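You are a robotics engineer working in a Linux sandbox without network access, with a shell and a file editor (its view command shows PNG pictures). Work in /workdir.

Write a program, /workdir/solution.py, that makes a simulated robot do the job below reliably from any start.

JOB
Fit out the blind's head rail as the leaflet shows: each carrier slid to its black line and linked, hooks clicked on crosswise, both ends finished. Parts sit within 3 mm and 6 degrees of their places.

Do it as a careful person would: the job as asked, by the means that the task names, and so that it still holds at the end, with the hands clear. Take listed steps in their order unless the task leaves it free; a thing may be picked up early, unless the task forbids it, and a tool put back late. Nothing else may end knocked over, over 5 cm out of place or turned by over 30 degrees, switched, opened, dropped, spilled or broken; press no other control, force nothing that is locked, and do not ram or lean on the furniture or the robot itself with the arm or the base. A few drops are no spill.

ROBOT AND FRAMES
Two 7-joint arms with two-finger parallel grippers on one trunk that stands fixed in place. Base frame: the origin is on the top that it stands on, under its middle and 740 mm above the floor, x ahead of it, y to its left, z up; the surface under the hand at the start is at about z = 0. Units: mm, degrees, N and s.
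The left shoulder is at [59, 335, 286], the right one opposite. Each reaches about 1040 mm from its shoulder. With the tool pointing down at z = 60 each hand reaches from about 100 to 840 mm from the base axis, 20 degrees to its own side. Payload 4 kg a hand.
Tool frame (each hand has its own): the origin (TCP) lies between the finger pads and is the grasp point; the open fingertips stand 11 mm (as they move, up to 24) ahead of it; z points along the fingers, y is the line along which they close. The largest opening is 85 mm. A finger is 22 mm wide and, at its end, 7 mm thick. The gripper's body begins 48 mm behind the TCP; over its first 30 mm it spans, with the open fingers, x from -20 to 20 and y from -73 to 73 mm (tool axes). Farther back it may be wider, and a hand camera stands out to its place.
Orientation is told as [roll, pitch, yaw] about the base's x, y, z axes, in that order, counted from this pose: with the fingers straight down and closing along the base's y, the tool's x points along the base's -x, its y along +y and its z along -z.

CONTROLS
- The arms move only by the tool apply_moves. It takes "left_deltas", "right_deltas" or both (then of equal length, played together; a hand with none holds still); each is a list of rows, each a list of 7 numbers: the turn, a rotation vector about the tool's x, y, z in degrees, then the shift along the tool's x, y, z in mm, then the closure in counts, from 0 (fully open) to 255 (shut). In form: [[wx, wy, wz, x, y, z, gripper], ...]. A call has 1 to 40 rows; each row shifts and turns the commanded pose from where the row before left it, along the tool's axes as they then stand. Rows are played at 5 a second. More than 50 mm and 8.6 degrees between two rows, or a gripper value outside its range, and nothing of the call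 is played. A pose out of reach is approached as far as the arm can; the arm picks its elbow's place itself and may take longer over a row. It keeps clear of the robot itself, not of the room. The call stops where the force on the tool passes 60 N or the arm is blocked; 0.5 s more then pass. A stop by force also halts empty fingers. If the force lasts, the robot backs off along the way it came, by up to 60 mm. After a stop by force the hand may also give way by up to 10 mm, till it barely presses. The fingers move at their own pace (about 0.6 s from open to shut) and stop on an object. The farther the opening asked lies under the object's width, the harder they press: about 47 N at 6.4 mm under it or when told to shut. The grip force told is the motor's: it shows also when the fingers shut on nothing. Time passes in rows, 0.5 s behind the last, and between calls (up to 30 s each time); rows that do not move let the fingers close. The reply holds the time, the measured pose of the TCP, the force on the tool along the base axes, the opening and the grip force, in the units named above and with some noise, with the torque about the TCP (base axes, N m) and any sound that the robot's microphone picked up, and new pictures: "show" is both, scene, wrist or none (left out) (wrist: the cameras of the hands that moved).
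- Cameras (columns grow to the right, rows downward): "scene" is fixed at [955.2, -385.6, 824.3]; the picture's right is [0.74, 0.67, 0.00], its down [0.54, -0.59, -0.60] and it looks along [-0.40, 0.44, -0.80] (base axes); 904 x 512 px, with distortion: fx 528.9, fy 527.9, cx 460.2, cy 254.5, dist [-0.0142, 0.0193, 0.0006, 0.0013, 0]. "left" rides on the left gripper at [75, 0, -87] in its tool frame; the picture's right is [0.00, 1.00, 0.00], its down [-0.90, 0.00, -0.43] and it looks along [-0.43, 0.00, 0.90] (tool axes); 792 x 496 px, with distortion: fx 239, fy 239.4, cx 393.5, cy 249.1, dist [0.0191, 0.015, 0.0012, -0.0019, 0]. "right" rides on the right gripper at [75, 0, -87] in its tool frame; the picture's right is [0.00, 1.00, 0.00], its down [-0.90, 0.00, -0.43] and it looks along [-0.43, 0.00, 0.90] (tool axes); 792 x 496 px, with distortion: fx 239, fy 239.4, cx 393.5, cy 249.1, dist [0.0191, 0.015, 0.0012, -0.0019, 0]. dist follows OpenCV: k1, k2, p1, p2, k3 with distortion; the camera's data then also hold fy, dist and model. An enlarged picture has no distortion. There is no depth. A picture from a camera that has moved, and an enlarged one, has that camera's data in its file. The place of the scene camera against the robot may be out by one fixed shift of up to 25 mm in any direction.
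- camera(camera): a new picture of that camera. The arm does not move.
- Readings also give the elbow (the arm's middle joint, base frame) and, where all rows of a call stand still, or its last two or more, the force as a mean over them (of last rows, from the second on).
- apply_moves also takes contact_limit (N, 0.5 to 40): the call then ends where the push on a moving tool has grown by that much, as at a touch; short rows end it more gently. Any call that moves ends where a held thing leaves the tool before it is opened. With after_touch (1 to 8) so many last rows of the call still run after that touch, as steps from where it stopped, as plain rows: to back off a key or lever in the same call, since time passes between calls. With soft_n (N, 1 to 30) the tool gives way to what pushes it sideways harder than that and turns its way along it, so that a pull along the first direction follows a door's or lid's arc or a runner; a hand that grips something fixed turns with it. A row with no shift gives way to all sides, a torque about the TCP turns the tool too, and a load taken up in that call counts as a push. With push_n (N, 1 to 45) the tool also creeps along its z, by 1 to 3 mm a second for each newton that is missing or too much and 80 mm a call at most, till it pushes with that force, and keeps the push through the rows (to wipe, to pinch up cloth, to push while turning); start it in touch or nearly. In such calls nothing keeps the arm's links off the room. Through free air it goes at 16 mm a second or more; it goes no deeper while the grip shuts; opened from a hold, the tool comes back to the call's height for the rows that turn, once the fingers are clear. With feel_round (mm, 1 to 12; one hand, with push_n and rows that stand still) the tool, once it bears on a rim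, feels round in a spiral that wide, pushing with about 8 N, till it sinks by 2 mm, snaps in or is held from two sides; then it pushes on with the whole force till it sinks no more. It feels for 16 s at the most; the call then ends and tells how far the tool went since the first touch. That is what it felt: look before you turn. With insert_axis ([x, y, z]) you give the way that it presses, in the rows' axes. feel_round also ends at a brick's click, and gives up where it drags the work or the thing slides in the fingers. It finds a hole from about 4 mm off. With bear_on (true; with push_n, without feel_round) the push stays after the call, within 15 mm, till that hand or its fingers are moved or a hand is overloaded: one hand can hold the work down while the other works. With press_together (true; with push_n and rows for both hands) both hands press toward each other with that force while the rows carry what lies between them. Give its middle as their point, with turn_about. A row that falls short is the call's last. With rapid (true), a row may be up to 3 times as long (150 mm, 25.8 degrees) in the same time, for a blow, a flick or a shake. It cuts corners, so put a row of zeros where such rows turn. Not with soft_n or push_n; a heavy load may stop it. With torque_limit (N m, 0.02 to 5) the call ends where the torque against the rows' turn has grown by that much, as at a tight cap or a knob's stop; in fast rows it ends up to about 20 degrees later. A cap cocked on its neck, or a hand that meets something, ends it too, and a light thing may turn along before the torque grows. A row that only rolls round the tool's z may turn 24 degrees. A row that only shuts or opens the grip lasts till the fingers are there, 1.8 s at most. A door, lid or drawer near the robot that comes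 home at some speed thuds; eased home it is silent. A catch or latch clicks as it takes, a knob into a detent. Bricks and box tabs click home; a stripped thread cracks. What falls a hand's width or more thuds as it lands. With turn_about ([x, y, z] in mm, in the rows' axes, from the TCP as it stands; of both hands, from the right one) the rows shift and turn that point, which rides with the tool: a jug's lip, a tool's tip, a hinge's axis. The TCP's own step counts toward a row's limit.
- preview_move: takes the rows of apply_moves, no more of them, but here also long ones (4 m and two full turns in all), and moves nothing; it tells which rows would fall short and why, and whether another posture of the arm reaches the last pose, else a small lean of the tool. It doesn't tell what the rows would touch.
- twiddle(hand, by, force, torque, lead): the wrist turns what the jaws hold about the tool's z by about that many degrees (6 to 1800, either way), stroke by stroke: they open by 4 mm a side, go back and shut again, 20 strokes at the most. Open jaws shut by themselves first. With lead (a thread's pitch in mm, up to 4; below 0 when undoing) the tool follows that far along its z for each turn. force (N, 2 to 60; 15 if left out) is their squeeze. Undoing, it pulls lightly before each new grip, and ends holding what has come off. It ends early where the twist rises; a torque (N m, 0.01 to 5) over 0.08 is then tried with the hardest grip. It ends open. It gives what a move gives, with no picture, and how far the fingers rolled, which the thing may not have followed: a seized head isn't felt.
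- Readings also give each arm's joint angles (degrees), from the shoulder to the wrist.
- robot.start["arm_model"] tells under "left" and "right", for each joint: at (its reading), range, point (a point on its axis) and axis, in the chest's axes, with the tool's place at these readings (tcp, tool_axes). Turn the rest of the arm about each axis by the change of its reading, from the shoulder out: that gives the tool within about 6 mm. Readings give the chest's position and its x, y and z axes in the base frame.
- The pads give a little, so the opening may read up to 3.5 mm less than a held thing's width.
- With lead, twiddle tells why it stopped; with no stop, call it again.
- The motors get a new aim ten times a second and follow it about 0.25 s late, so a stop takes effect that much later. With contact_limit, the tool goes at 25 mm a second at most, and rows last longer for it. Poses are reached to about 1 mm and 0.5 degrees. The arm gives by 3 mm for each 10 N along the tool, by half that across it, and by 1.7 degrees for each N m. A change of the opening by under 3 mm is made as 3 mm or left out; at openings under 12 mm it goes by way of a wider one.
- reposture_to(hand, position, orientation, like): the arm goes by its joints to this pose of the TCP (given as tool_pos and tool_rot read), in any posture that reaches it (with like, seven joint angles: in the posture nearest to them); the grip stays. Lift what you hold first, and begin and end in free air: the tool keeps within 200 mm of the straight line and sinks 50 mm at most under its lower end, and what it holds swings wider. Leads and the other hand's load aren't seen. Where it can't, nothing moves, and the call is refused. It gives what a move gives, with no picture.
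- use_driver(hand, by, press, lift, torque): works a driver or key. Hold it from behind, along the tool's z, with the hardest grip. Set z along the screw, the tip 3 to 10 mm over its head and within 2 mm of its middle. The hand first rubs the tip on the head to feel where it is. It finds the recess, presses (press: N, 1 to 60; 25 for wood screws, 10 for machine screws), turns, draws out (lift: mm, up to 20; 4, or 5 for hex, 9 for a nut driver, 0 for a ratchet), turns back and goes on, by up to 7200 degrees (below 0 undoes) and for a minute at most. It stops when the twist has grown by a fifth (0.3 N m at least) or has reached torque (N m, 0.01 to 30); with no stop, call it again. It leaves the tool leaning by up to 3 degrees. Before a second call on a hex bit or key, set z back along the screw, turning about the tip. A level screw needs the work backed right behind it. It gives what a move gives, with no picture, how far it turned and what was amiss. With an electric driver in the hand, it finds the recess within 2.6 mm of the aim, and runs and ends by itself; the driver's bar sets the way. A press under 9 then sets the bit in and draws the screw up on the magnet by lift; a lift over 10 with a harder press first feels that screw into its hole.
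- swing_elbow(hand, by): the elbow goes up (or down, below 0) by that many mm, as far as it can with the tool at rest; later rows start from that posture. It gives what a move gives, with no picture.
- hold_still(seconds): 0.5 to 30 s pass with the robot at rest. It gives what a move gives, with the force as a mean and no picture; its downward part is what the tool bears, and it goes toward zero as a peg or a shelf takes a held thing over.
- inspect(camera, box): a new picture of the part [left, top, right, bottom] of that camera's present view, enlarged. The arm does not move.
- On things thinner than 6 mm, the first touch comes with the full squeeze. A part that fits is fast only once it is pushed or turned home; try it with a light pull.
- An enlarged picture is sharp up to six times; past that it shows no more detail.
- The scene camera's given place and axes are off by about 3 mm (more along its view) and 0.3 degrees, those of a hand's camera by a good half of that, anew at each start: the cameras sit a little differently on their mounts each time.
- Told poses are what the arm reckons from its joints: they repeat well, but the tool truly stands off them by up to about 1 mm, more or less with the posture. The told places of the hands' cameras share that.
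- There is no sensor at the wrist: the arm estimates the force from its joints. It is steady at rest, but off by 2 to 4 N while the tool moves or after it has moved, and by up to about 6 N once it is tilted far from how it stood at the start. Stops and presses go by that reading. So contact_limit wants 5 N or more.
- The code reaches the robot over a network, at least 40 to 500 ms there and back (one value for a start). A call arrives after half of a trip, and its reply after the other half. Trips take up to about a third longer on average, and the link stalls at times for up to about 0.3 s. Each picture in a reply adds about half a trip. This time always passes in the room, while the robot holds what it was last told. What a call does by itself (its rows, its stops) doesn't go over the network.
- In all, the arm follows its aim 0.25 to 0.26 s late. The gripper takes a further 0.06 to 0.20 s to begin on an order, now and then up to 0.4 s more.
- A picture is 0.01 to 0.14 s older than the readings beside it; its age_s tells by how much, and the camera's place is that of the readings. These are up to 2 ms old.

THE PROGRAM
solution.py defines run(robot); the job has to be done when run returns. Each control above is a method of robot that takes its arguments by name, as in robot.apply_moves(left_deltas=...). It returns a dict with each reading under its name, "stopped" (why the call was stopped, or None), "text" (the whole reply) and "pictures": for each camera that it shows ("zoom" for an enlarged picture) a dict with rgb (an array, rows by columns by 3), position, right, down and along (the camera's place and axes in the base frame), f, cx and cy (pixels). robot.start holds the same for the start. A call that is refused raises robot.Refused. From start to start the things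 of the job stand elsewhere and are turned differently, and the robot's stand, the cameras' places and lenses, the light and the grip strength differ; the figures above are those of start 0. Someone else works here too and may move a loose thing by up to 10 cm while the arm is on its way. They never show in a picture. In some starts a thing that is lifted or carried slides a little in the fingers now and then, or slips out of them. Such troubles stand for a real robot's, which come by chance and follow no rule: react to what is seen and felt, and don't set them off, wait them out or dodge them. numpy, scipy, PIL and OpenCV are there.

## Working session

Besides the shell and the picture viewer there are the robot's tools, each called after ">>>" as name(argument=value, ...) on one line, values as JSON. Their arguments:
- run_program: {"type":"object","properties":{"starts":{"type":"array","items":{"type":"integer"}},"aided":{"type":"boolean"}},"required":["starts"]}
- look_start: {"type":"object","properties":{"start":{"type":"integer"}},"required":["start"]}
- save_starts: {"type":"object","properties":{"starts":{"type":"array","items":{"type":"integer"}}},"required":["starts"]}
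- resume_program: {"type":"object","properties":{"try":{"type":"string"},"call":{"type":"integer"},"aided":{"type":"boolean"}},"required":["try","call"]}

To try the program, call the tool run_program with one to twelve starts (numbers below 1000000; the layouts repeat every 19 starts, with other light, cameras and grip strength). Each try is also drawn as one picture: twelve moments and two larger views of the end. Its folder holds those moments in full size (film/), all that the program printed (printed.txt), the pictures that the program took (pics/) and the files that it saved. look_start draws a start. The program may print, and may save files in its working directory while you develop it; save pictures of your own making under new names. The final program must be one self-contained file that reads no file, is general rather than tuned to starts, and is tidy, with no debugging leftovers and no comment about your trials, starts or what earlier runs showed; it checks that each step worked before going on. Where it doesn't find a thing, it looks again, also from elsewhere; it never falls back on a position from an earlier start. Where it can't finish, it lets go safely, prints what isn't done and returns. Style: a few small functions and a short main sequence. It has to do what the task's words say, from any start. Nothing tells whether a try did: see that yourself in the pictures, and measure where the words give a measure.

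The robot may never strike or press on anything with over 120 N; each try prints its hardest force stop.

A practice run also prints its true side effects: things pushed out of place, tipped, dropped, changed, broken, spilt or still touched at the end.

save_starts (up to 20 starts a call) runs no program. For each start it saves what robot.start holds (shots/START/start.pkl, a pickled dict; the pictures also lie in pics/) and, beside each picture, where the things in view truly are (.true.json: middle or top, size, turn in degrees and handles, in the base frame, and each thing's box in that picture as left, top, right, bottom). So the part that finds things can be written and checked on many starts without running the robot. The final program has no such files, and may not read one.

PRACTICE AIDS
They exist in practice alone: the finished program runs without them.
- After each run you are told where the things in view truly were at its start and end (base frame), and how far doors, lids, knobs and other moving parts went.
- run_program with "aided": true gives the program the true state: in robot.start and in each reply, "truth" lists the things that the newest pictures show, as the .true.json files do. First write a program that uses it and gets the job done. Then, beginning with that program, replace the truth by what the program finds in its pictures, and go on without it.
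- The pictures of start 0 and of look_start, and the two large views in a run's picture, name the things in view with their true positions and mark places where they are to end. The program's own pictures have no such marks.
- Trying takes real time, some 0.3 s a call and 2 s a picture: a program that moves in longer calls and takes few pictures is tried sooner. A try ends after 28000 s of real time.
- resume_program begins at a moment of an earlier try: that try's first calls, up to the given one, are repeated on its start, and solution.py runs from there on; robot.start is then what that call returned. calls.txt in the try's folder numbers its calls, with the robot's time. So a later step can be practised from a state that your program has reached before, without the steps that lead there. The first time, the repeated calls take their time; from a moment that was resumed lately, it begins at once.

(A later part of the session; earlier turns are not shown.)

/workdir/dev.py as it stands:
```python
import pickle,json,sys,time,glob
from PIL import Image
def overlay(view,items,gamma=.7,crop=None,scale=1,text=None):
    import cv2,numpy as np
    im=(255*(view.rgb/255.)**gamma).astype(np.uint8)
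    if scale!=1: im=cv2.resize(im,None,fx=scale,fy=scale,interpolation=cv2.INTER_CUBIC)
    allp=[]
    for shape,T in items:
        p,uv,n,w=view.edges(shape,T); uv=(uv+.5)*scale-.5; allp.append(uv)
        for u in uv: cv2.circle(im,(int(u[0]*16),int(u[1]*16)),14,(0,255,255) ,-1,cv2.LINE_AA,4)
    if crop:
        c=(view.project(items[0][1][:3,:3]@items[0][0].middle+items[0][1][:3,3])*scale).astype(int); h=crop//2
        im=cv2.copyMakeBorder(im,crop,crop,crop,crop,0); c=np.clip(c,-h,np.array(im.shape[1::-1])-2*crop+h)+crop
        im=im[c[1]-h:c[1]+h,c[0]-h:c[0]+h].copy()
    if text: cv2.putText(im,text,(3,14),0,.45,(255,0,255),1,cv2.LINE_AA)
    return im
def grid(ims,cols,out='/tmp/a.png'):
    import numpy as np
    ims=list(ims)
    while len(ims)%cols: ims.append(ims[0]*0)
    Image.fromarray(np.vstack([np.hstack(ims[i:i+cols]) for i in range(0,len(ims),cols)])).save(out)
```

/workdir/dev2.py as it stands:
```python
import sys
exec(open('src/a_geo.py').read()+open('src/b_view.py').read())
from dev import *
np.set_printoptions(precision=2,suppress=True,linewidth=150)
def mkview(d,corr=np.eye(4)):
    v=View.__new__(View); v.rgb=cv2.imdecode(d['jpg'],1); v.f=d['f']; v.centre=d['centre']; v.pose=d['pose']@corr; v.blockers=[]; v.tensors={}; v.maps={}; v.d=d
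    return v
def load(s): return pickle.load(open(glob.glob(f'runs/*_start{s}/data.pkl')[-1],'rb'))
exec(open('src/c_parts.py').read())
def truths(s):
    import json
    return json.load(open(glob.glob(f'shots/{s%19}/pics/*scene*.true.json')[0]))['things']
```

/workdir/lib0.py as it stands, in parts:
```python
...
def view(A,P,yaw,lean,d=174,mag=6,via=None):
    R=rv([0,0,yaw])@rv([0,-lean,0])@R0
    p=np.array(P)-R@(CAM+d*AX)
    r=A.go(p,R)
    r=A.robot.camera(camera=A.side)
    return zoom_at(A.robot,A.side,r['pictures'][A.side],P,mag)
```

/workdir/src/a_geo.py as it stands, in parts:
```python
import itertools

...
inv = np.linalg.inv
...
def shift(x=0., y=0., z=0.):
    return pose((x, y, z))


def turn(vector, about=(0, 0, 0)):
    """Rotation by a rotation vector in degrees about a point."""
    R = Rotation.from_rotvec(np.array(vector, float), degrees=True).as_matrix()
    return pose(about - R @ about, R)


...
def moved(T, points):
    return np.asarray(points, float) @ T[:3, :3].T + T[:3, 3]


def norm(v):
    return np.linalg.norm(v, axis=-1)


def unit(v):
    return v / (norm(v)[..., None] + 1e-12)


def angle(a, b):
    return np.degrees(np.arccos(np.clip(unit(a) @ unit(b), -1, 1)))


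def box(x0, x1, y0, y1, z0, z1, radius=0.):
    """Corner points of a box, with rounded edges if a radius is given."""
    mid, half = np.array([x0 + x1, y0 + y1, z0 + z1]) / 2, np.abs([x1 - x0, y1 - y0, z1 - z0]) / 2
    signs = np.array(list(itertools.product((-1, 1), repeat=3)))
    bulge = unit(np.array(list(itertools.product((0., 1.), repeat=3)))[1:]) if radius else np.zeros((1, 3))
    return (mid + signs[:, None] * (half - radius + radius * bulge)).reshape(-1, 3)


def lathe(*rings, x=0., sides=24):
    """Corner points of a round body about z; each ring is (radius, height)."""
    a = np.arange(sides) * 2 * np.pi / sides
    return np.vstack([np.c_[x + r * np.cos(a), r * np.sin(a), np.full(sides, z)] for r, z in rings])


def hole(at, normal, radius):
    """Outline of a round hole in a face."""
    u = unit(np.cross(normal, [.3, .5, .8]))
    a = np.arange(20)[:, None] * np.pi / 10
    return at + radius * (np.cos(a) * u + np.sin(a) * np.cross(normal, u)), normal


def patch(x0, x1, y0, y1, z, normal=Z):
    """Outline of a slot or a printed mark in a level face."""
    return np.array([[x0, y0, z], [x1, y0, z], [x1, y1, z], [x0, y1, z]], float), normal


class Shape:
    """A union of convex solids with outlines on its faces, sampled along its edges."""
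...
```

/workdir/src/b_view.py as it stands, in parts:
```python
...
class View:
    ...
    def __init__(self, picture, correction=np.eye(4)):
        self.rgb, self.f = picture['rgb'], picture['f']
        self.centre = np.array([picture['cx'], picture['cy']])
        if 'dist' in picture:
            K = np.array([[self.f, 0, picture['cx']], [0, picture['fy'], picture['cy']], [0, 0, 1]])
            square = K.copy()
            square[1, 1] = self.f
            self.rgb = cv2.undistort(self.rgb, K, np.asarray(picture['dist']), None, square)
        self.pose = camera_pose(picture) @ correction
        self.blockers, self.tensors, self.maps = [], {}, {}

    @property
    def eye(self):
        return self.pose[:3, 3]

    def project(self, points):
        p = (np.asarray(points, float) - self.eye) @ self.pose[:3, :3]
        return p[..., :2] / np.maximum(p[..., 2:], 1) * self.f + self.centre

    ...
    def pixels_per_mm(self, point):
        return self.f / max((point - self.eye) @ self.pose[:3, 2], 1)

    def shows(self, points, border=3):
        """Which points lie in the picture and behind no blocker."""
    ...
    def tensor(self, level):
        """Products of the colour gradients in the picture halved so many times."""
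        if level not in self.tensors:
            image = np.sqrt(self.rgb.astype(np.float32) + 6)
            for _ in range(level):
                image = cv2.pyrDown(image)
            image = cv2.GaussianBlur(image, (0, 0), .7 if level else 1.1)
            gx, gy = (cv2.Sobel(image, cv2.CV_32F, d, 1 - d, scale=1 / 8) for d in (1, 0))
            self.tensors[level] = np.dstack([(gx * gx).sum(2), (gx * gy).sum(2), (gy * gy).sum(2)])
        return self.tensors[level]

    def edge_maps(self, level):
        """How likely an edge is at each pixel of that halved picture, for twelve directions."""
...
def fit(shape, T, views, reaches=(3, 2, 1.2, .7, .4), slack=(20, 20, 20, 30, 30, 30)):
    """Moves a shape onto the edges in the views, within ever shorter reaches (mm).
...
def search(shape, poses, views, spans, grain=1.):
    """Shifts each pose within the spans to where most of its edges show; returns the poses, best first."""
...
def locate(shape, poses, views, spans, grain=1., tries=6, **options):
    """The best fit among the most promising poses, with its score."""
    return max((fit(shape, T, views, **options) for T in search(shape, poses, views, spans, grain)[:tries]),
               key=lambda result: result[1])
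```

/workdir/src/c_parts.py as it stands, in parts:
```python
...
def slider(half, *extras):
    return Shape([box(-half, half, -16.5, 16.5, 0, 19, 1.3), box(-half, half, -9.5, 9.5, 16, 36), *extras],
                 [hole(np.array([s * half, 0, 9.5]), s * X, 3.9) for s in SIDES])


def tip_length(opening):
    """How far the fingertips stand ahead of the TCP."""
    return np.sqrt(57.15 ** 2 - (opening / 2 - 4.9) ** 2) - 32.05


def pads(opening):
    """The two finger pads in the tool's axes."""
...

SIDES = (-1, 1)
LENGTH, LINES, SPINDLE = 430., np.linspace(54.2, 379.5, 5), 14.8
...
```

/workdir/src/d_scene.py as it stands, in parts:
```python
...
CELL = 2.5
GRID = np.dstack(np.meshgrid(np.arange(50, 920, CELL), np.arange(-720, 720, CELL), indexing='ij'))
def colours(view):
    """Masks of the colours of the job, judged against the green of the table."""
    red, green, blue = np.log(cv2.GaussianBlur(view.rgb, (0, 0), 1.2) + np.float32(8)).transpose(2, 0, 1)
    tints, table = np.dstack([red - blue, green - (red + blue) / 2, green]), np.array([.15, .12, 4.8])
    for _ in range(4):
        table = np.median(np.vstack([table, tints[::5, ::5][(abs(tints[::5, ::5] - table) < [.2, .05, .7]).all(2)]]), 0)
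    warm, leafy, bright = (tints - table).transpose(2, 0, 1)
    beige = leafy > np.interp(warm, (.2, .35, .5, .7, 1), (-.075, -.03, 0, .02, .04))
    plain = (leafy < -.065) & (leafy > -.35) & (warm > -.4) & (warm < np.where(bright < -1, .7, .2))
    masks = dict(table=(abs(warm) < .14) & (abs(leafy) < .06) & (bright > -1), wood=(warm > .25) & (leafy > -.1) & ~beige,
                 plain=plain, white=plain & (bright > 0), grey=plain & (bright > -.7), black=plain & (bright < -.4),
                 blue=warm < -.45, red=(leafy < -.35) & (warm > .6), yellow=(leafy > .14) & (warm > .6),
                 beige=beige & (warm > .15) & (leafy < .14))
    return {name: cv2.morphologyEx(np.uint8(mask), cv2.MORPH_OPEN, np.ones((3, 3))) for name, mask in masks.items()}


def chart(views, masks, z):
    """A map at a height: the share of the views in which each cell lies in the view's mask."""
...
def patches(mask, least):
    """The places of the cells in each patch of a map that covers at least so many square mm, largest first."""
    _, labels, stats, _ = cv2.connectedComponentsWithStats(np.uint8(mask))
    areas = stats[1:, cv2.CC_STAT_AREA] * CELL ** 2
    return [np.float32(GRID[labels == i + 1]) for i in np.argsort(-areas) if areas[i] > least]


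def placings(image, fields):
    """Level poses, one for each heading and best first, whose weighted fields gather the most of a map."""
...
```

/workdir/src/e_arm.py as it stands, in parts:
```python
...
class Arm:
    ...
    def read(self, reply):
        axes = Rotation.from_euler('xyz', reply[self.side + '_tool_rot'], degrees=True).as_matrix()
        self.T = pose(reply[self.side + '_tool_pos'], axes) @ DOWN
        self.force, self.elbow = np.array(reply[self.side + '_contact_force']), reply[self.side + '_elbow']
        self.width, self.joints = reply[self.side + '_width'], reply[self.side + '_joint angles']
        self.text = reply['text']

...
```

View /tmp/a.png

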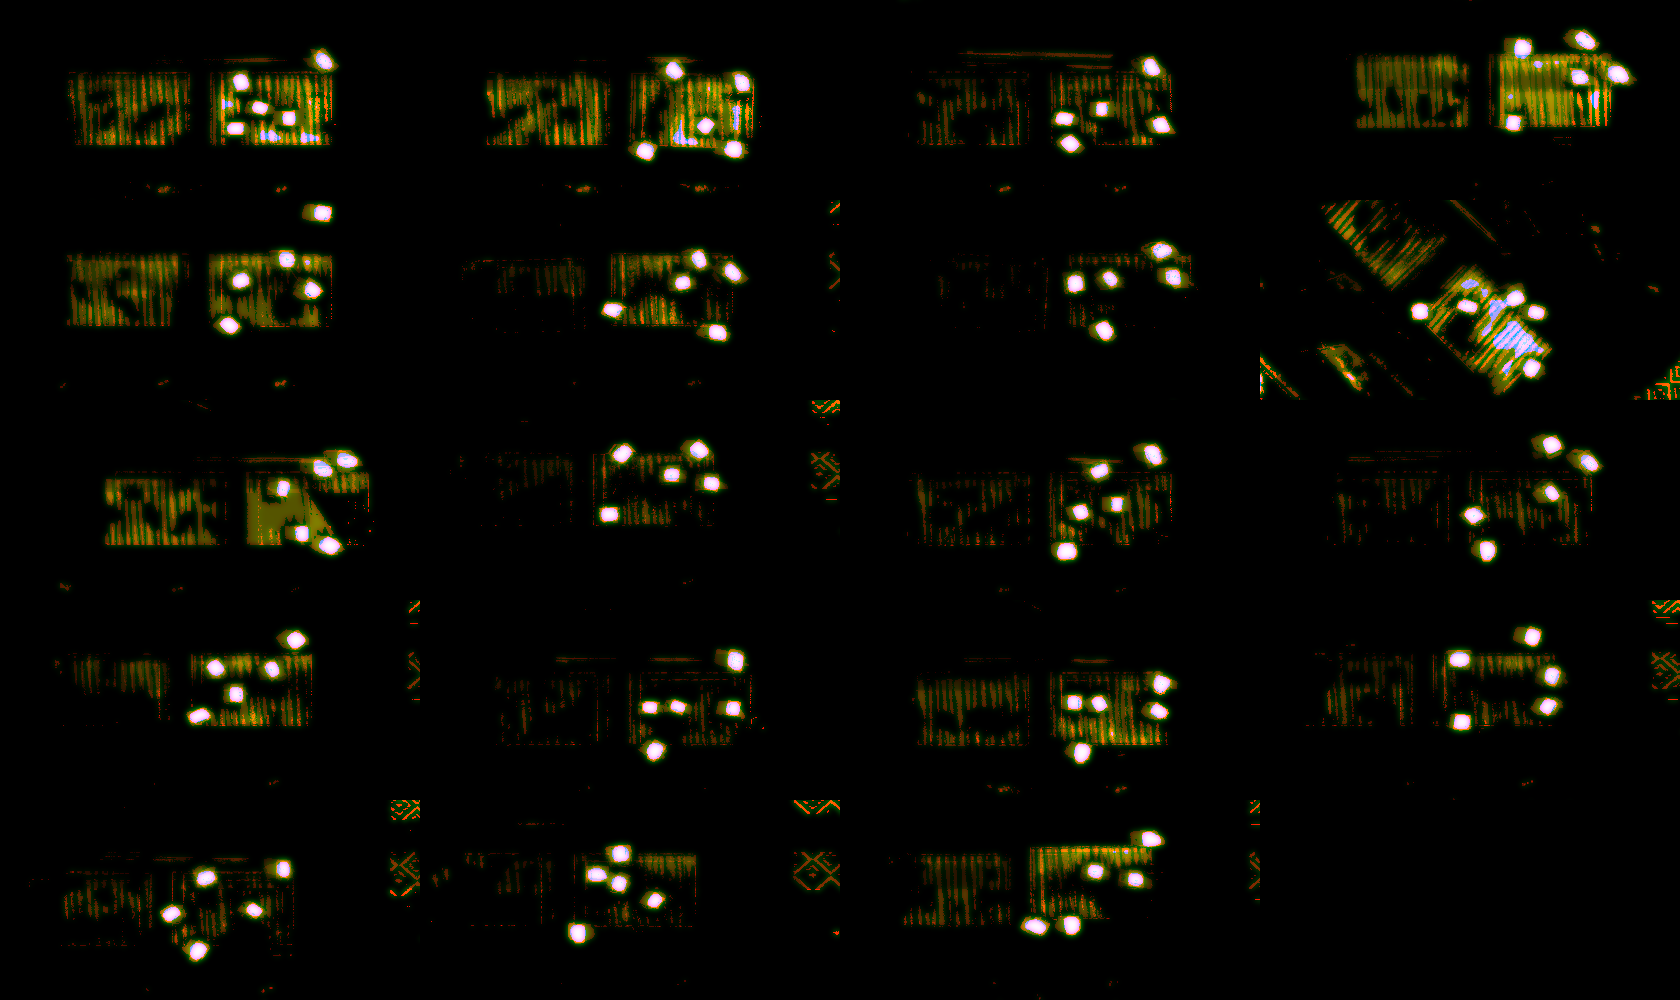

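```bash
cd /workdir && python - <<'EOF'
s=open('src/c_parts.py').read()
a=s.index('SIDES = (-1, 1)')
head=s[:a]
open('src/c_parts.py','w').write(head+'''@functools.cache
def hand(opening):
    """The whole gripper with its camera, in the tool's axes."""
    t, w = tip_length(opening), opening / 2
    finger = [(6.2, 0, 0), (6.2, 6.6, 0), (9.6, 0, 1.4), (9.6, 6.6, 1.4), (11, 0, 4.8), (11, 6.6, 4.8),
              (11, 0, 38), (11, 6.6, 38)]
    bracket = [(11, 6, 5), (11, 15, 6), (11, 15, 15), (13.5, 31, 45), (13.5, 31, 60), (13.5, 3, 60), (11, 6, 20)]
    return Shape([[(k * x, s * (w + y), t - z) for x, y, z in outline for k in SIDES]
                  for outline in (finger, bracket) for s in SIDES]
                 + [box(-20, 20, -73, 73, -90, -44), box(-40, 40, -46, 46, -310, -78), box(30, 98, -24, 24, -205, -72)], step=4)


class Kind:
    """A kind of part: its shape and colour, the sides it can lie on and the handles it can be held by.

    A rest is a direction that points down, the upright one first; the first few (steady) serve to set it down.
    A handle is a closing direction, a width and a middle; the first is the one that it is fitted by."""

    def __init__(self, name, shape, colour, rests, steady, handles, depth, two_way=True):
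        self.name, self.shape, self.colour, self.handles, self.depth = name, shape, colour, handles, depth
        self.steady, self.twins = steady, [np.eye(4), turn(180 * Z)][:1 + two_way]
        self.rests = []
        for down in unit(np.array(rests, float)):
            T = turn(angle(down, -Z) * unit(np.cross(down, -Z) + 1e-6 * X))
            self.rests.append(shift(*-moved(T, shape.middle)[:2], -moved(T, shape.corners)[:, 2].min()) @ T)

    def lying(self, step):
        """Its poses at rest on the origin, turned in steps of so many degrees."""
        return [turn(yaw * Z) @ rest for i, rest in enumerate(self.rests)
                for yaw in np.arange(0, 360 / (1 if i else len(self.twins)), step)]


SIDES = (-1, 1)
LENGTH, LINES, SPINDLE, FLOOR = 430., np.linspace(54.2, 379.5, 5), 14.8, 3.1
ROUND = [np.array([np.cos(a), np.sin(a), 0]) for a in np.arange(6) * np.pi / 6]
LEAFLET = Shape([[(x, y, z) for y in (-210, 210) for x, z in ((0, 0), (-148.5, 257), (-160, 0))]], step=4)
RAIL = Shape([box(0, 34, -20.7, 20.7, 0, 32), lathe((3, 32), (3, 43), (2, 44), x=SPINDLE),
              box(34, LENGTH, -19.8, 19.8, 0, FLOOR),
              moved(shift(z=13) @ turn(90 * Y), lathe((3, 34), (3, 425.2), (1, 427.2), sides=16)),
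              *(box(34, LENGTH, s * 16.95, s * 19.8, FLOOR, 23.3) for s in SIDES),
              *(box(34, LENGTH, s * 10.45, s * 19.8, 23.3, 26) for s in SIDES)],
             [patch(x - .95, x + .95, s * 11.4, s * 18.9, 26) for x in LINES for s in SIDES], step=2)
CARRIER = Kind('carrier', slider(18, lathe((4.8, 36), (4.8, 40.6)), lathe((3, 40.6), (3, 48), (2, 49)),
                                 *(lathe((2.2, 36), (2.2, 39.1), (.8, 40.8), x=s * 14.45, sides=12) for s in SIDES)),
               'beige', [-Z, X, Y, (0, 17, 7)], 2, [(Y, 19, 30 * Z), (Y, 33, 11 * Z), (X, 36, 22 * Z)], 5)
STOP = Kind('end stop', slider(7), 'red', [-Z, X, Y, (0, 17, 7), Z], 2,
            [(Y, 19, 30 * Z), (Y, 33, 10 * Z), (X, 14, 20 * Z)], 5)
PLUG = Kind('end plug', Shape([box(0, 11.9, -20.7, 20.7, .3, 31.7), box(-11.8, 0, -16.4, 16.4, 4.2, 22)],
                              [hole(np.array([-11.8, 0, 13]), -X, 3.9)]),
            'grey', [-Z, X, Y, -Y, Z, -X, (-3.9, 0, -11.8), (-9.7, 0, 11.8)], 4,
            [(Y, 41.4, (9, 0, 20)), (Y, 41.4, (6, 0, 14)), (X, 23.7, 14 * Z), (Z, 31.4, (6, 0, 16))], 8, two_way=False)
LINK = Kind('link', Shape([box(-33.5, 33.5, -6.5, 6.5, 0, 4), box(-11.9, 11.9, -6.5, 6.5, 4, 13.8)],
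                          [patch(s * 21, s * 31, -2.9, 2.9, z, n) for s in SIDES for z, n in ((4, Z), (0, -Z))]),
            'blue', [-Z, Y, Z], 2, [(Y, 13, 8 * Z), (X, 23.8, 10 * Z), (X, 67, 2 * Z), (Z, 13.8, 7 * Z)], 5.5)
HOOK = Kind('hook', Shape([lathe((13.5, 0), (13.5, 3), sides=32), lathe((7, 3), (7, 12.4), (6.3, 13)),
                           *(box(s * .9, s * 3.1, -6, 6, 13, 33) for s in SIDES)], [hole(0 * Z, -Z, 4.05)]),
            'black', [-Z, (30, 0, 10.4), (0, 30, 7.5)], 3,
            [(X, 6.2, 23 * Z), (Y, 12, 22 * Z), (Z, 33, 16.5 * Z), *((a, 14, 9 * Z) for a in ROUND),
             *((a, 27, 1.5 * Z) for a in ROUND)], 9)
EYE = Kind('wand eye', Shape([lathe((8, 0), (8, 18.5), (6.5, 20)),
                              moved(shift(z=25.1) @ turn(90 * X), lathe((7, -2), (7, 2)))],
                             [hole(0 * Z, -Z, 4.05), *(hole(np.array([0, 2 * s, 25.1]), s * Y, 4) for s in SIDES)]),
           'yellow', [-Z, *ROUND], 7, [(Y, 4, 26 * Z), *((a, 16, 11 * Z) for a in ROUND)], 4.8)
MIDWAYS = (LINES[1:] + LINES[:-1]) / 2
SEATS = [*((CARRIER, shift(x, 0, FLOOR)) for x in LINES), (STOP, shift(LENGTH - 19.2, 0, FLOOR)), (PLUG, shift(LENGTH)),
         *((LINK, shift(x, 0, FLOOR + 36)) for x in MIDWAYS), *((HOOK, shift(x, 0, FLOOR + 40.4)) for x in LINES),
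         (EYE, shift(SPINDLE, 0, 32))]
''')
s=open('src/a_geo.py').read().replace('import itertools','import functools\nimport itertools'); open('src/a_geo.py','w').write(s)
s=open('src/d_scene.py').read()
s=s.replace('''    beige = leafy > np.interp(warm, (.2, .35, .5, .7, 1), (-.075, -.03, 0, .02, .04))
''','''    hue = leafy - np.interp(warm, (.2, .35, .5, .7, 1), (-.075, -.03, 0, .02, .04))
    beige = hue > np.median(np.r_[hue[(warm > .3) & (abs(hue) < .05) & (bright > 0)], np.full(9000, -.02)]) + .022
''')
s+='''

def silhouette(view, shape, T, margin=0.):
    """The pixels that a shape covers, with a margin in mm."""
    mask = np.zeros(view.rgb.shape[:2], np.uint8)
    for solid in shape.solids:
        cv2.fillConvexPoly(mask, cv2.convexHull(np.int32(np.clip(view.project(moved(T, solid)), -9999, 9999))), 1)
    return cv2.dilate(mask, np.ones([1 + 2 * int(margin * view.pixels_per_mm(moved(T, shape.middle)))] * 2))


def identify(kind, point, views, span, grain, reaches):
    """The pose and score of a part that rests near a point: first flat on a side, then tilted from there."""
    poses = search(kind.shape, [shift(*point) @ T for T in kind.lying(15)], views, (span, span, 8), grain)[:6]
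    tilts = [turn(a * X + b * Y + c * Z) for a, b, c in itertools.product((-16, 0, 16), (-16, 0, 16), (-8, 8))]
    results = []
    for T in poses[:3]:
        middle = shift(*moved(T, kind.shape.middle))
        poses += search(kind.shape, [middle @ tilt @ inv(middle) @ T for tilt in tilts], views, (6, 6, 6), grain)[:2]
    return max((fit(kind.shape, T, views, reaches) for T in poses), key=lambda result: result[1])
'''
open('src/d_scene.py','w').write(s)
EOF
cat > t3.py <<'EOF'
from dev2 import *
exec(open('src/d_scene.py').read())
ims=[]
KINDS=[(CARRIER,5,30),(STOP,1,15),(LINK,4,12),(EYE,1,14),(PLUG,1,20),(HOOK,5,14)]
for s in map(int,sys.argv[1:]):
    t0=time.time()
    views=[mkview(x) for x in load(s)['survey']]; C=[colours(v) for v in views]
    ch=lambda n,z: chart(views,[c[n] for c in C],z)
    tab=ch('table',0); plain=ch('plain',0); white=ch('white',26)
    L=placings(plain-tab,[(-100,0,0,210,.3),(3,15,0,225,-2),(-30,0,213,240,-2)])[0]
    R=placings(white-ch('table',26),[(-215,215,10,20,1),(-215,-181,0,10,1),(-215,215,25,35,-.5),(-235,-218,0,20,-1),(218,235,10,20,-1)])
    R=R[0]@shift(-215)
    r,sc=max((fit(RAIL,T,views,(8,5,3,2,1.2),slack=(20,20,.01,.01,.01,10)) for T in (R,R@turn(180*Z,(215,0,0)))),key=lambda x:x[1])
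    l,sl=fit(LEAFLET,L,views,(8,5,3),slack=(20,20,.01,.01,.01,10))
    top=cv2.convexHull(patches(cv2.erode(np.uint8(tab>.7),np.ones((3,3))),0)[0])
    inside=cv2.fillConvexPoly(np.zeros(GRID.shape[:2],np.uint8),np.int32((top-GRID[0,0])/CELL)[...,::-1].copy(),1)
    free=[1-(silhouette(v,RAIL,r,3)|silhouette(v,LEAFLET,l,5)) for v in views]
    for v in views: v.blockers=[(LEAFLET,l)]
    out=[];found=[]
    for kind,n,z in KINDS:
        allowed=inside.copy()
        for i in range(n):
            m=cv2.GaussianBlur(chart(views,[c[kind.colour]*f for c,f in zip(C,free)],z),(0,0),kind.shape.radius/4/CELL)*allowed
            p=np.r_[GRID.reshape(-1,2)[m.argmax()],4]
            vs={}
            for v in sorted(views,key=lambda v:-norm(v.project(p)-[396,248])):
                if v.shows(p[None],25)[0]: vs[tuple(np.round(v.eye/30))]=v
            vs=sorted(vs.values(),key=lambda v:norm(v.eye-p))[:3]
            if not vs: out.append('none'); continue
            T,sc=identify(kind,p,vs,14,2,(4,3,2,1.4))
            for f,v in zip(free,views): f*=1-silhouette(v,kind.shape,T,2)
            c=moved(T,kind.shape.middle); tr=min(truths(s),key=lambda t:norm(c-t['centre'])); e=norm(c-tr['centre'])
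            out.append('%s %.2f %.2f e%.0f t%.0f/%s'%(kind.name[-4:],m.max(),sc,e,angle(T[:3,2],Z),tr['tilt']))
            ims.append(overlay(vs[0],[(kind.shape,T)],crop=150,scale=2,text='%d %.2f %d'%(s,sc,len(vs))))
    print(s,round(sl,2),round(time.time()-t0),' | '.join(out))
grid([cv2.resize(i,None,fx=.75,fy=.75,interpolation=cv2.INTER_AREA) for i in ims],17)
EOF
export OPENBLAS_NUM_THREADS=1; python t3.py 57 60 64 65 71 75
```

```text
57 0.9 8 rier 0.90 0.66 e1 t1/0 | rier 0.87 0.63 e1 t0/0 | rier 0.83 0.70 e0 t1/0 | rier 0.83 0.59 e1 t1/0 | rier 0.83 0.71 e1 t1/0 | stop 0.98 0.75 e0 t89/90 | link 0.66 0.75 e1 t10/11 | link 0.64 0.76 e1 t1/0 | link 0.60 0.80 e1 t0/0 | link 0.54 0.68 e1 t1/0 |  eye 0.93 0.70 e115 t89/0 | plug 0.80 0.41 e15 t23/16 | hook 0.88 0.68 e1 t109/109 | hook 0.83 0.75 e1 t1/0 | hook 0.82 0.54 e28 t109/105 | hook 0.75 0.60 e1 t105/105 | hook 0.74 0.62 e1 t109/109
60 0.88 8 rier 0.96 0.57 e1 t13/16 | rier 0.96 0.66 e2 t2/0 | rier 0.92 0.62 e1 t1/0 | rier 0.88 0.66 e1 t1/0 | rier 0.87 0.54 e1 t0/0 | stop 0.98 0.77 e2 t88/90 | link 0.66 0.55 e3 t1/0 | link 0.63 0.69 e1 t1/0 | link 0.60 0.67 e4 t1/0 | link 0.57 0.65 e5 t1/0 |  eye 0.95 0.62 e64 t92/90 | plug 0.85 0.82 e11 t87/90 | hook 0.85 0.52 e16 t110/111 | hook 0.75 0.59 e3 t108/109 | hook 0.74 0.54 e4 t109/109 | hook 0.73 0.51 e70 t94/109 | hook 0.64 0.41 e2 t108/109
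64 0.94 7 rier 0.91 0.54 e13 t109/14 | rier 0.90 0.50 e4 t2/0 | rier 0.84 0.59 e2 t1/0 | rier 0.84 0.56 e2 t2/0 | rier 0.80 0.56 e4 t1/0 | stop 0.80 0.62 e1 t1/0 | link 0.77 0.68 e3 t23/26 | link 0.59 0.78 e3 t0/0 | link 0.58 0.73 e2 t0/0 | link 0.58 0.79 e3 t2/0 |  eye 0.95 0.58 e57 t90/0 | plug 0.72 0.60 e1 t15/15 | hook 0.92 0.70 e3 t3/0 | hook 0.84 0.65 e2 t122/124 | hook 0.78 0.63 e2 t103/104 | hook 0.76 0.54 e70 t95/109 | hook 0.66 0.60 e2 t111/109
65 0.95 7 rier 0.97 0.70 e2 t1/0 | rier 0.91 0.62 e2 t1/0 | rier 0.89 0.65 e2 t0/0 | rier 0.86 0.61 e2 t1/0 | rier 0.86 0.67 e1 t0/0 | stop 0.97 0.78 e2 t17/18 | link 0.65 0.75 e2 t0/0 | link 0.65 0.76 e1 t0/0 | link 0.62 0.76 e1 t1/0 | link 0.61 0.75 e2 t1/0 |  eye 0.93 0.67 e63 t1/90 | plug 0.78 0.77 e1 t89/90 | hook 0.85 0.63 e75 t109/0 | hook 0.80 0.67 e1 t108/109 | hook 0.79 0.66 e1 t108/109 | hook 0.79 0.54 e1 t84/82 | hook 0.74 0.65 e1 t110/109
71 0.95 7 rier 0.97 0.63 e1 t16/16 | rier 0.90 0.60 e2 t2/0 | rier 0.89 0.65 e4 t5/0 | rier 0.85 0.62 e1 t1/0 | rier 0.82 0.61 e2 t1/0 | stop 0.97 0.69 e1 t89/90 | link 0.74 0.63 e1 t6/10 | link 0.61 0.65 e2 t107/0 | link 0.61 0.65 e3 t1/0 | link 0.61 0.71 e2 t1/0 |  eye 0.93 0.58 e112 t96/16 | plug 0.86 0.60 e3 t22/26 | hook 0.91 0.57 e2 t120/119 | hook 0.83 0.51 e1 t128/124 | hook 0.80 0.57 e2 t109/109 | hook 0.75 0.52 e2 t104/104 | hook 0.71 0.53 e49 t107/90
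75 0.97 8 rier 0.97 0.67 e1 t17/17 | rier 0.96 0.67 e2 t1/0 | rier 0.95 0.67 e1 t1/0 | rier 0.87 0.42 e6 t4/0 | rier 0.85 0.59 e1 t2/0 | stop 0.83 0.66 e1 t0/0 | link 0.65 0.71 e1 t0/0 | link 0.64 0.81 e1 t0/0 | link 0.62 0.72 e25 t75/0 | link 0.56 0.80 e1 t1/0 |  eye 0.91 0.61 e63 t110/0 | plug 0.64 0.75 e1 t1/0 | hook 0.86 0.68 e58 t1/0 | hook 0.79 0.55 e0 t103/104 | hook 0.79 0.52 e1 t107/104 | hook 0.76 0.57 e1 t102/104 | hook 0.54 0.39 e18 t110/109
```

View /tmp/a.png

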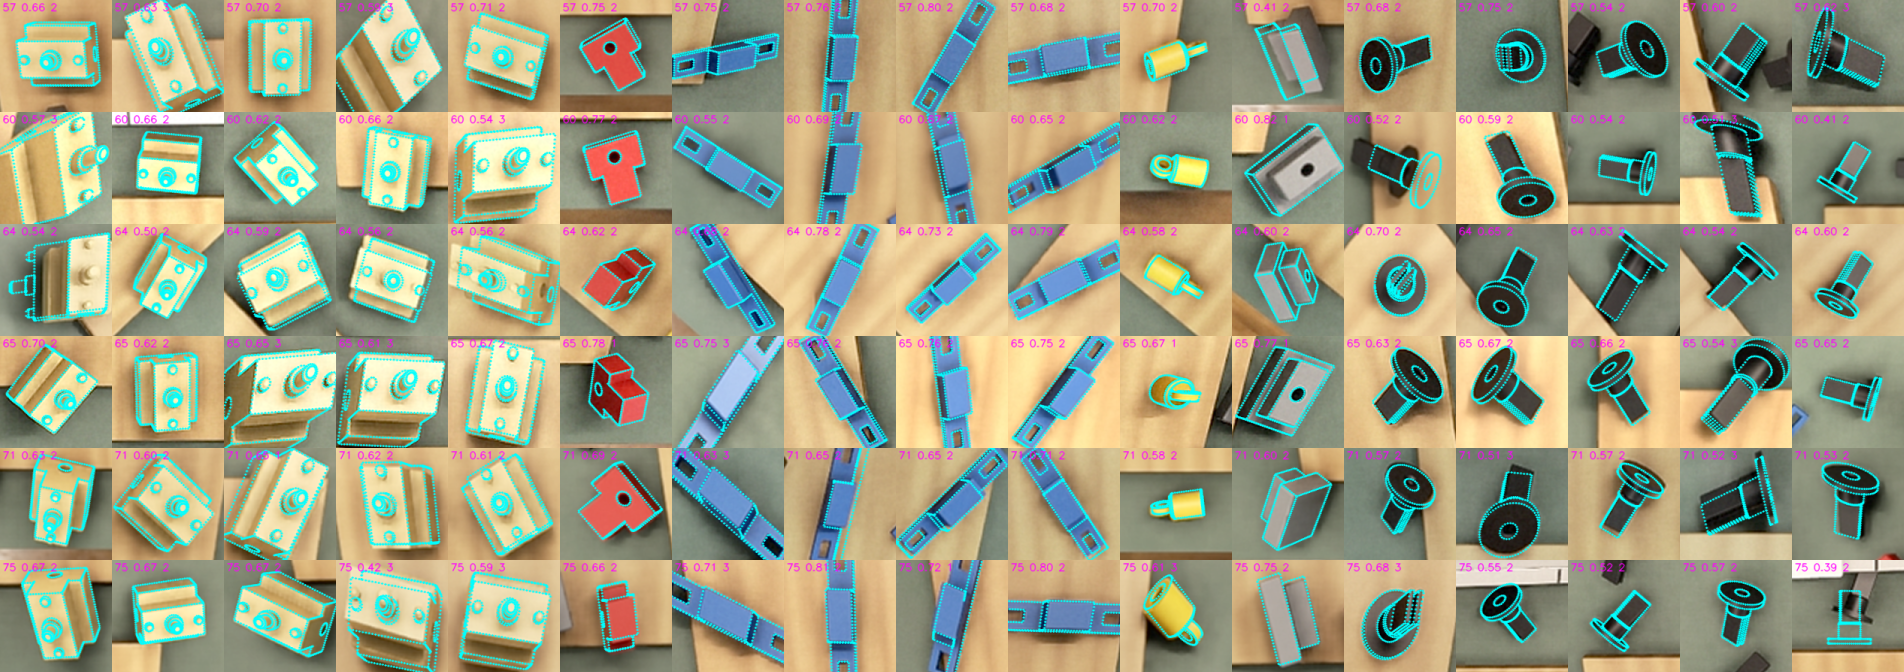

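```bash
cd /workdir && python - <<'EOF'
s=open('src/b_view.py').read()
s=s.replace('''        self.blockers, self.tensors, self.maps = [], {}, {}
''','''        self.blockers, self.tensors, self.maps, self.focus = [], {}, {}, None

    def within(self, mask):
        """The same view, with only the edges in or beside a mask."""
        view = copy.copy(self)
        view.tensors, view.maps, view.focus = {}, {}, cv2.dilate(np.float32(mask), np.ones((9, 9)))
        return view
''')
s=s.replace('''            self.tensors[level] = np.dstack([(gx * gx).sum(2), (gx * gy).sum(2), (gy * gy).sum(2)])
''','''            self.tensors[level] = np.dstack([(gx * gx).sum(2), (gx * gy).sum(2), (gy * gy).sum(2)])
            if self.focus is not None:
                self.tensors[level] *= cv2.resize(self.focus, image.shape[1::-1])[..., None]
''')
open('src/b_view.py','w').write(s)
s=open('src/a_geo.py').read().replace('import functools','import copy\nimport functools'); open('src/a_geo.py','w').write(s)
s=open('dev2.py').read().replace('v.d=d','v.d=d; v.focus=None'); open('dev2.py','w').write(s)
s=open('t3.py').read()
s=s.replace("for v in sorted(views,key=lambda v:-norm(v.project(p)-[396,248])):\n                if v.shows(p[None],25)[0]: vs[tuple(np.round(v.eye/30))]=v",
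"for v,c,f in sorted(zip(views,C,free),key=lambda v:-norm(v[0].project(p)-[396,248])):\n                if v.shows(p[None],25)[0]: vs[tuple(np.round(v.eye/30))]=v.within(c['plain' if kind in(HOOK,PLUG) else kind.colour]*f)")
s=s.replace("out.append('%s %.2f %.2f e%.0f t%.0f/%s'%(kind.name[-4:],m.max(),sc,e,angle(T[:3,2],Z),tr['tilt']))","(e>5 or abs(angle(T[:3,2],Z)-tr['tilt'])>10) and kind is not EYE and not(kind is HOOK and e>24) and out.append('%s %.2f %.2f e%.0f t%.0f/%s'%(kind.name[-4:],m.max(),sc,e,angle(T[:3,2],Z),tr['tilt']))")
open('t3.py','w').write(s)
EOF
export OPENBLAS_NUM_THREADS=1; (python t3.py $(seq 57 66) > /tmp/o1; cp /tmp/a.png /tmp/b.png) & sleep 5; python t3.py $(seq 67 75) > /tmp/o2; wait; cat /tmp/o1 /tmp/o2
cat > t4.py <<'EOF'
from dev2 import *
exec(open('src/d_scene.py').read())
K={'carrier':CARRIER,'stop':STOP,'plug':PLUG,'link':LINK,'hook':HOOK}; ims=[]; rng=np.random.default_rng(0)
for s in (19,22,26,29):
    d=load(s); corr={}
    for x in d['fing']:
        if x['w']>40:
            v=mkview(x); v.pose=x['mount']
            T,sc=locate(pads(50.3),[shift(*(k*x['mount'][:3,2])) for k in range(-8,9,2)],[v],(6,6,0),.3,9,reaches=(1.2,.7,.4,.3),slack=(5,5,5,.01,.01,.01))
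            corr[x['side']]=inv(x['mount'])@inv(T)@x['mount']
    out=[]
    for pr in d['close']:
        vs=[mkview(x,corr[x['side']]) for x in pr]
        for t in d['truth']:
            k=[K[n] for n in K if n in t['name']]; c=np.array(t['centre'])
            if not k or not all(v.shows(c[None],70)[0] for v in vs): continue
            t0=time.time(); T,sc=identify(k[0],np.r_[c[:2]+rng.uniform(-8,8,2),4],vs,14,1.3,(3,2,1.2,.7,.4))
            out.append('%s %.2f e%.1f t%.0f/%d z%.1f'%(k[0].name[-4:],sc,norm(moved(T,k[0].shape.middle)-c),angle(T[:3,2],Z),t['tilt'],moved(T,k[0].shape.corners)[:,2].min()))
    print(s,round(time.time()-t0,1),' | '.join(out))
EOF
python t4.py
```

```text
57 0.9 9 
58 0.89 9 rier 0.95 0.49 e11 t96/16 | link 0.62 0.64 e12 t179/0 | link 0.54 0.67 e6 t4/0 | plug 0.91 0.62 e11 t171/0 | hook 0.73 0.53 e1 t98/109
59 0.91 9 rier 0.92 0.62 e5 t2/0 | rier 0.91 0.58 e5 t14/14 | plug 0.88 0.61 e6 t2/0
60 0.88 9 link 0.66 0.60 e7 t175/0 | link 0.57 0.65 e5 t1/0 | plug 0.85 0.83 e11 t87/90 | hook 0.85 0.52 e8 t116/111 | hook 0.74 0.62 e5 t110/109
61 0.95 9 
62 0.94 10 link 0.53 0.77 e9 t174/0
63 0.97 10 stop 0.85 0.64 e7 t2/0 | link 0.55 0.81 e10 t176/0 | hook 0.79 0.50 e2 t105/93
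64 0.94 9 
65 0.95 8 plug 0.78 0.78 e13 t89/90
66 0.96 9 
67 0.94 9 rier 0.80 0.51 e8 t0/0
68 0.92 9 link 0.53 0.85 e10 t179/0
69 0.96 9 plug 0.88 0.88 e11 t88/90 | hook 0.94 0.78 e6 t124/124 | hook 0.82 0.58 e6 t110/109
70 0.87 9 
71 0.95 9 
72 0.94 10 hook 0.76 0.61 e17 t99/109 | hook 0.59 0.44 e8 t102/109
73 0.92 10 rier 0.83 0.56 e6 t2/0 | plug 0.80 0.57 e5 t88/0
74 0.94 9 rier 0.97 0.46 e12 t109/16 | rier 0.89 0.60 e16 t112/22 | plug 0.98 0.67 e5 t93/90 | hook 0.87 0.69 e10 t109/109
75 0.97 9 link 0.62 0.76 e5 t161/0
19 0.3 rier 0.70 e1.2 t0/0 z-0.6 | rier 0.60 e1.3 t1/0 z6.9 | stop 0.78 e0.8 t90/90 z-0.0 | rier 0.52 e1.3 t1/0 z7.1 | rier 0.71 e0.7 t0/0 z7.7 | rier 0.48 e1.7 t2/0 z6.3 | hook 0.66 e1.5 t0/0 z-0.9 | link 0.75 e0.2 t1/0 z7.9 | link 0.85 e1.4 t0/0 z6.8 | hook 0.64 e0.4 t109/109 z6.0 | hook 0.66 e1.3 t105/105 z-1.7 | link 0.79 e0.8 t11/11 z-1.1 | hook 0.64 e1.3 t106/105 z-1.2
22 0.3 plug 0.71 e1.1 t89/90 z-1.1 | rier 0.81 e1.1 t16/16 z0.3 | rier 0.78 e1.2 t0/0 z-0.6 | rier 0.74 e0.9 t0/0 z7.6 | stop 0.71 e1.2 t89/90 z-0.3 | rier 0.78 e1.0 t0/0 z-0.6 | rier 0.67 e1.5 t0/0 z7.1 | hook 0.61 e1.4 t111/111 z4.6 | hook 0.63 e0.7 t109/109 z-0.6 | hook 0.57 e0.7 t109/109 z-0.6 | link 0.77 e1.0 t0/0 z-0.7 | link 0.80 e1.0 t1/0 z7.5 | link 0.86 e1.3 t0/0 z7.0 | link 0.83 e1.4 t0/0 z6.9 | link 0.86 e1.1 t0/0 z7.2 | link 0.83 e1.2 t0/0 z7.1 | hook 0.68 e1.6 t109/109 z6.3
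26 0.3 rier 0.78 e0.9 t0/0 z0.0 | rier 0.75 e0.5 t0/0 z8.5 | plug 0.46 e15.9 t3/15 z-4.9 | link 0.74 e0.5 t25/26 z0.1 | link 0.84 e0.5 t0/0 z7.6 | link 0.79 e0.5 t1/0 z7.8 | hook 0.55 e1.0 t109/109 z8.5
29 0.2 rier 0.78 e0.7 t0/0 z-0.2 | plug 0.74 e0.8 t0/0 z7.4 | rier 0.62 e0.6 t2/0 z7.4 | stop 0.77 e0.6 t0/0 z8.4 | rier 0.38 e16.2 t110/21 z5.9 | rier 0.74 e1.0 t0/0 z7.5 | rier 0.68 e0.5 t19/19 z0.4 | link 0.84 e0.5 t90/90 z-0.1 | hook 0.64 e0.9 t109/109 z-0.8 | link 0.85 e0.3 t1/0 z7.9 | link 0.77 e0.9 t90/90 z-0.7 | hook 0.69 e1.3 t109/109 z0.6 | hook 0.75 e0.5 t1/0 z8.3 | hook 0.72 e0.5 t0/0 z8.1 | link 0.84 e0.5 t1/0 z8.3 | hook 0.70 e0.5 t109/109 z7.8 | link 0.82 e0.4 t1/0 z7.6
```

```bash
cd /workdir && cat > t5.py <<'EOF'
from dev2 import *
for s in (57,59,60,63,67,69,73,74):
    d=load(s); out=[]
    for i,x in enumerate(d['survey']):
        if i not in(0,1,4,5): continue
        v=mkview(x); corr=inv(x['T']@x['mount'])@x['pose']; E=[]
        for t in truths(s):
            if t['tilt']==0 and ('link' in t['name'] or 'carrier' in t['name']):
                k=LINK if 'link' in t['name'] else CARRIER; c=np.array(t['centre'])
                if not v.shows(c[None],40)[0]: continue
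                T0=shift(c[0],c[1],t['foot_top_z'][0])@turn(t['yaw']*Z)
                T,sc=locate(k.shape,[T0],[v],(8,8,0),1,1,reaches=(2,1.4),slack=(20,20,.01,.01,.01,3)); E.append((T-T0)[:2,3])
        if E: out.append('%s %s±%s'%(x['side'][0],np.mean(E,0).round(1),np.std(E,0).round(1)))
        if i in(1,5): out.append('corr%s'%corr[:3,3].round(1))
    print(s,' '.join(out))
EOF
python t5.py
```

```text
57 l [-0.5 -0.3]±[0.2 0.2] l [0.1 0.1]±[0.8 0.6] corr[ 1.8 -1.   2.3] r [ 0.2 -0. ]±[0.1 0. ] r [ 0.1 -0.1]±[0.1 0.1] corr[-2.4 -0.9  2.8]
59 l [-1.3 -0.9]±[0.3 0.5] l [-1.7 -0.4]±[0.4 0.3] corr[-0.7 -0.1  1.3] r [-1.   1.2]±[0.1 0.1] r [-1.   1.7]±[0.1 0.6] corr[ 1.2 -0.4  2.2]
60 l [ 0.9 -0. ]±[0.5 0.4] l [2.8 0.5]±[0.8 0.1] corr[-1.9 -2.   3.6] r [0.5 0.1]±[0. 0.] r [0.5 0. ]±[0.1 0.1] corr[-1.5  1.1 -0.8]
63 l [0.1 0.1]±[0.1 0. ] l [-0.2  0.9]±[0.3 0.5] corr[-1.2 -2.1  2.5] r [0.1 0.7]±[0.5 0.2] r [0.4 1.2]±[0.5 1. ] corr[ 1.8 -0.8 -2.8]
67 l [ 0.7 -0.4]±[0.  0.4] l [0.8 0.4]±[0.3 0.6] corr[-1.4 -0.7  1.1] r [ 0.5 -0.7]±[0.3 0.2] r [-0.4 -0.8]±[0.9 0.3] corr[-0.9  0.3  1.9]
69 l [ 1.5 -0.5]±[2.1 0.5] l [-0.4 -2.5]±[1.  1.5] corr[-0.6  1.   0.4] r [-0.2 -0.2]±[0.1 0. ] r [-0.4 -0. ]±[0.2 0.2] corr[0.2 0.2 0.6]
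73 l [ 0.8 -1.6]±[0. 0.] l [ 1.6 -1.5]±[0.4 0.2] corr[-0.2 -1.9 -3.1] r [-1.1 -1.9]±[0.1 0. ] r [-1.4 -2.9]±[0.2 0.8] corr[ 0.8 -1.1 -1.7]
74 l [1.1 1.4]±[0. 0.] l [0.7 2.1]±[0.3 0.6] corr[ 0.5 -1.6  1.9] r [-0.5 -0.8]±[0.1 0.1] r [-0.9 -1.2]±[0.2 0.2] corr[ 0.4  1.3 -1.6]
```

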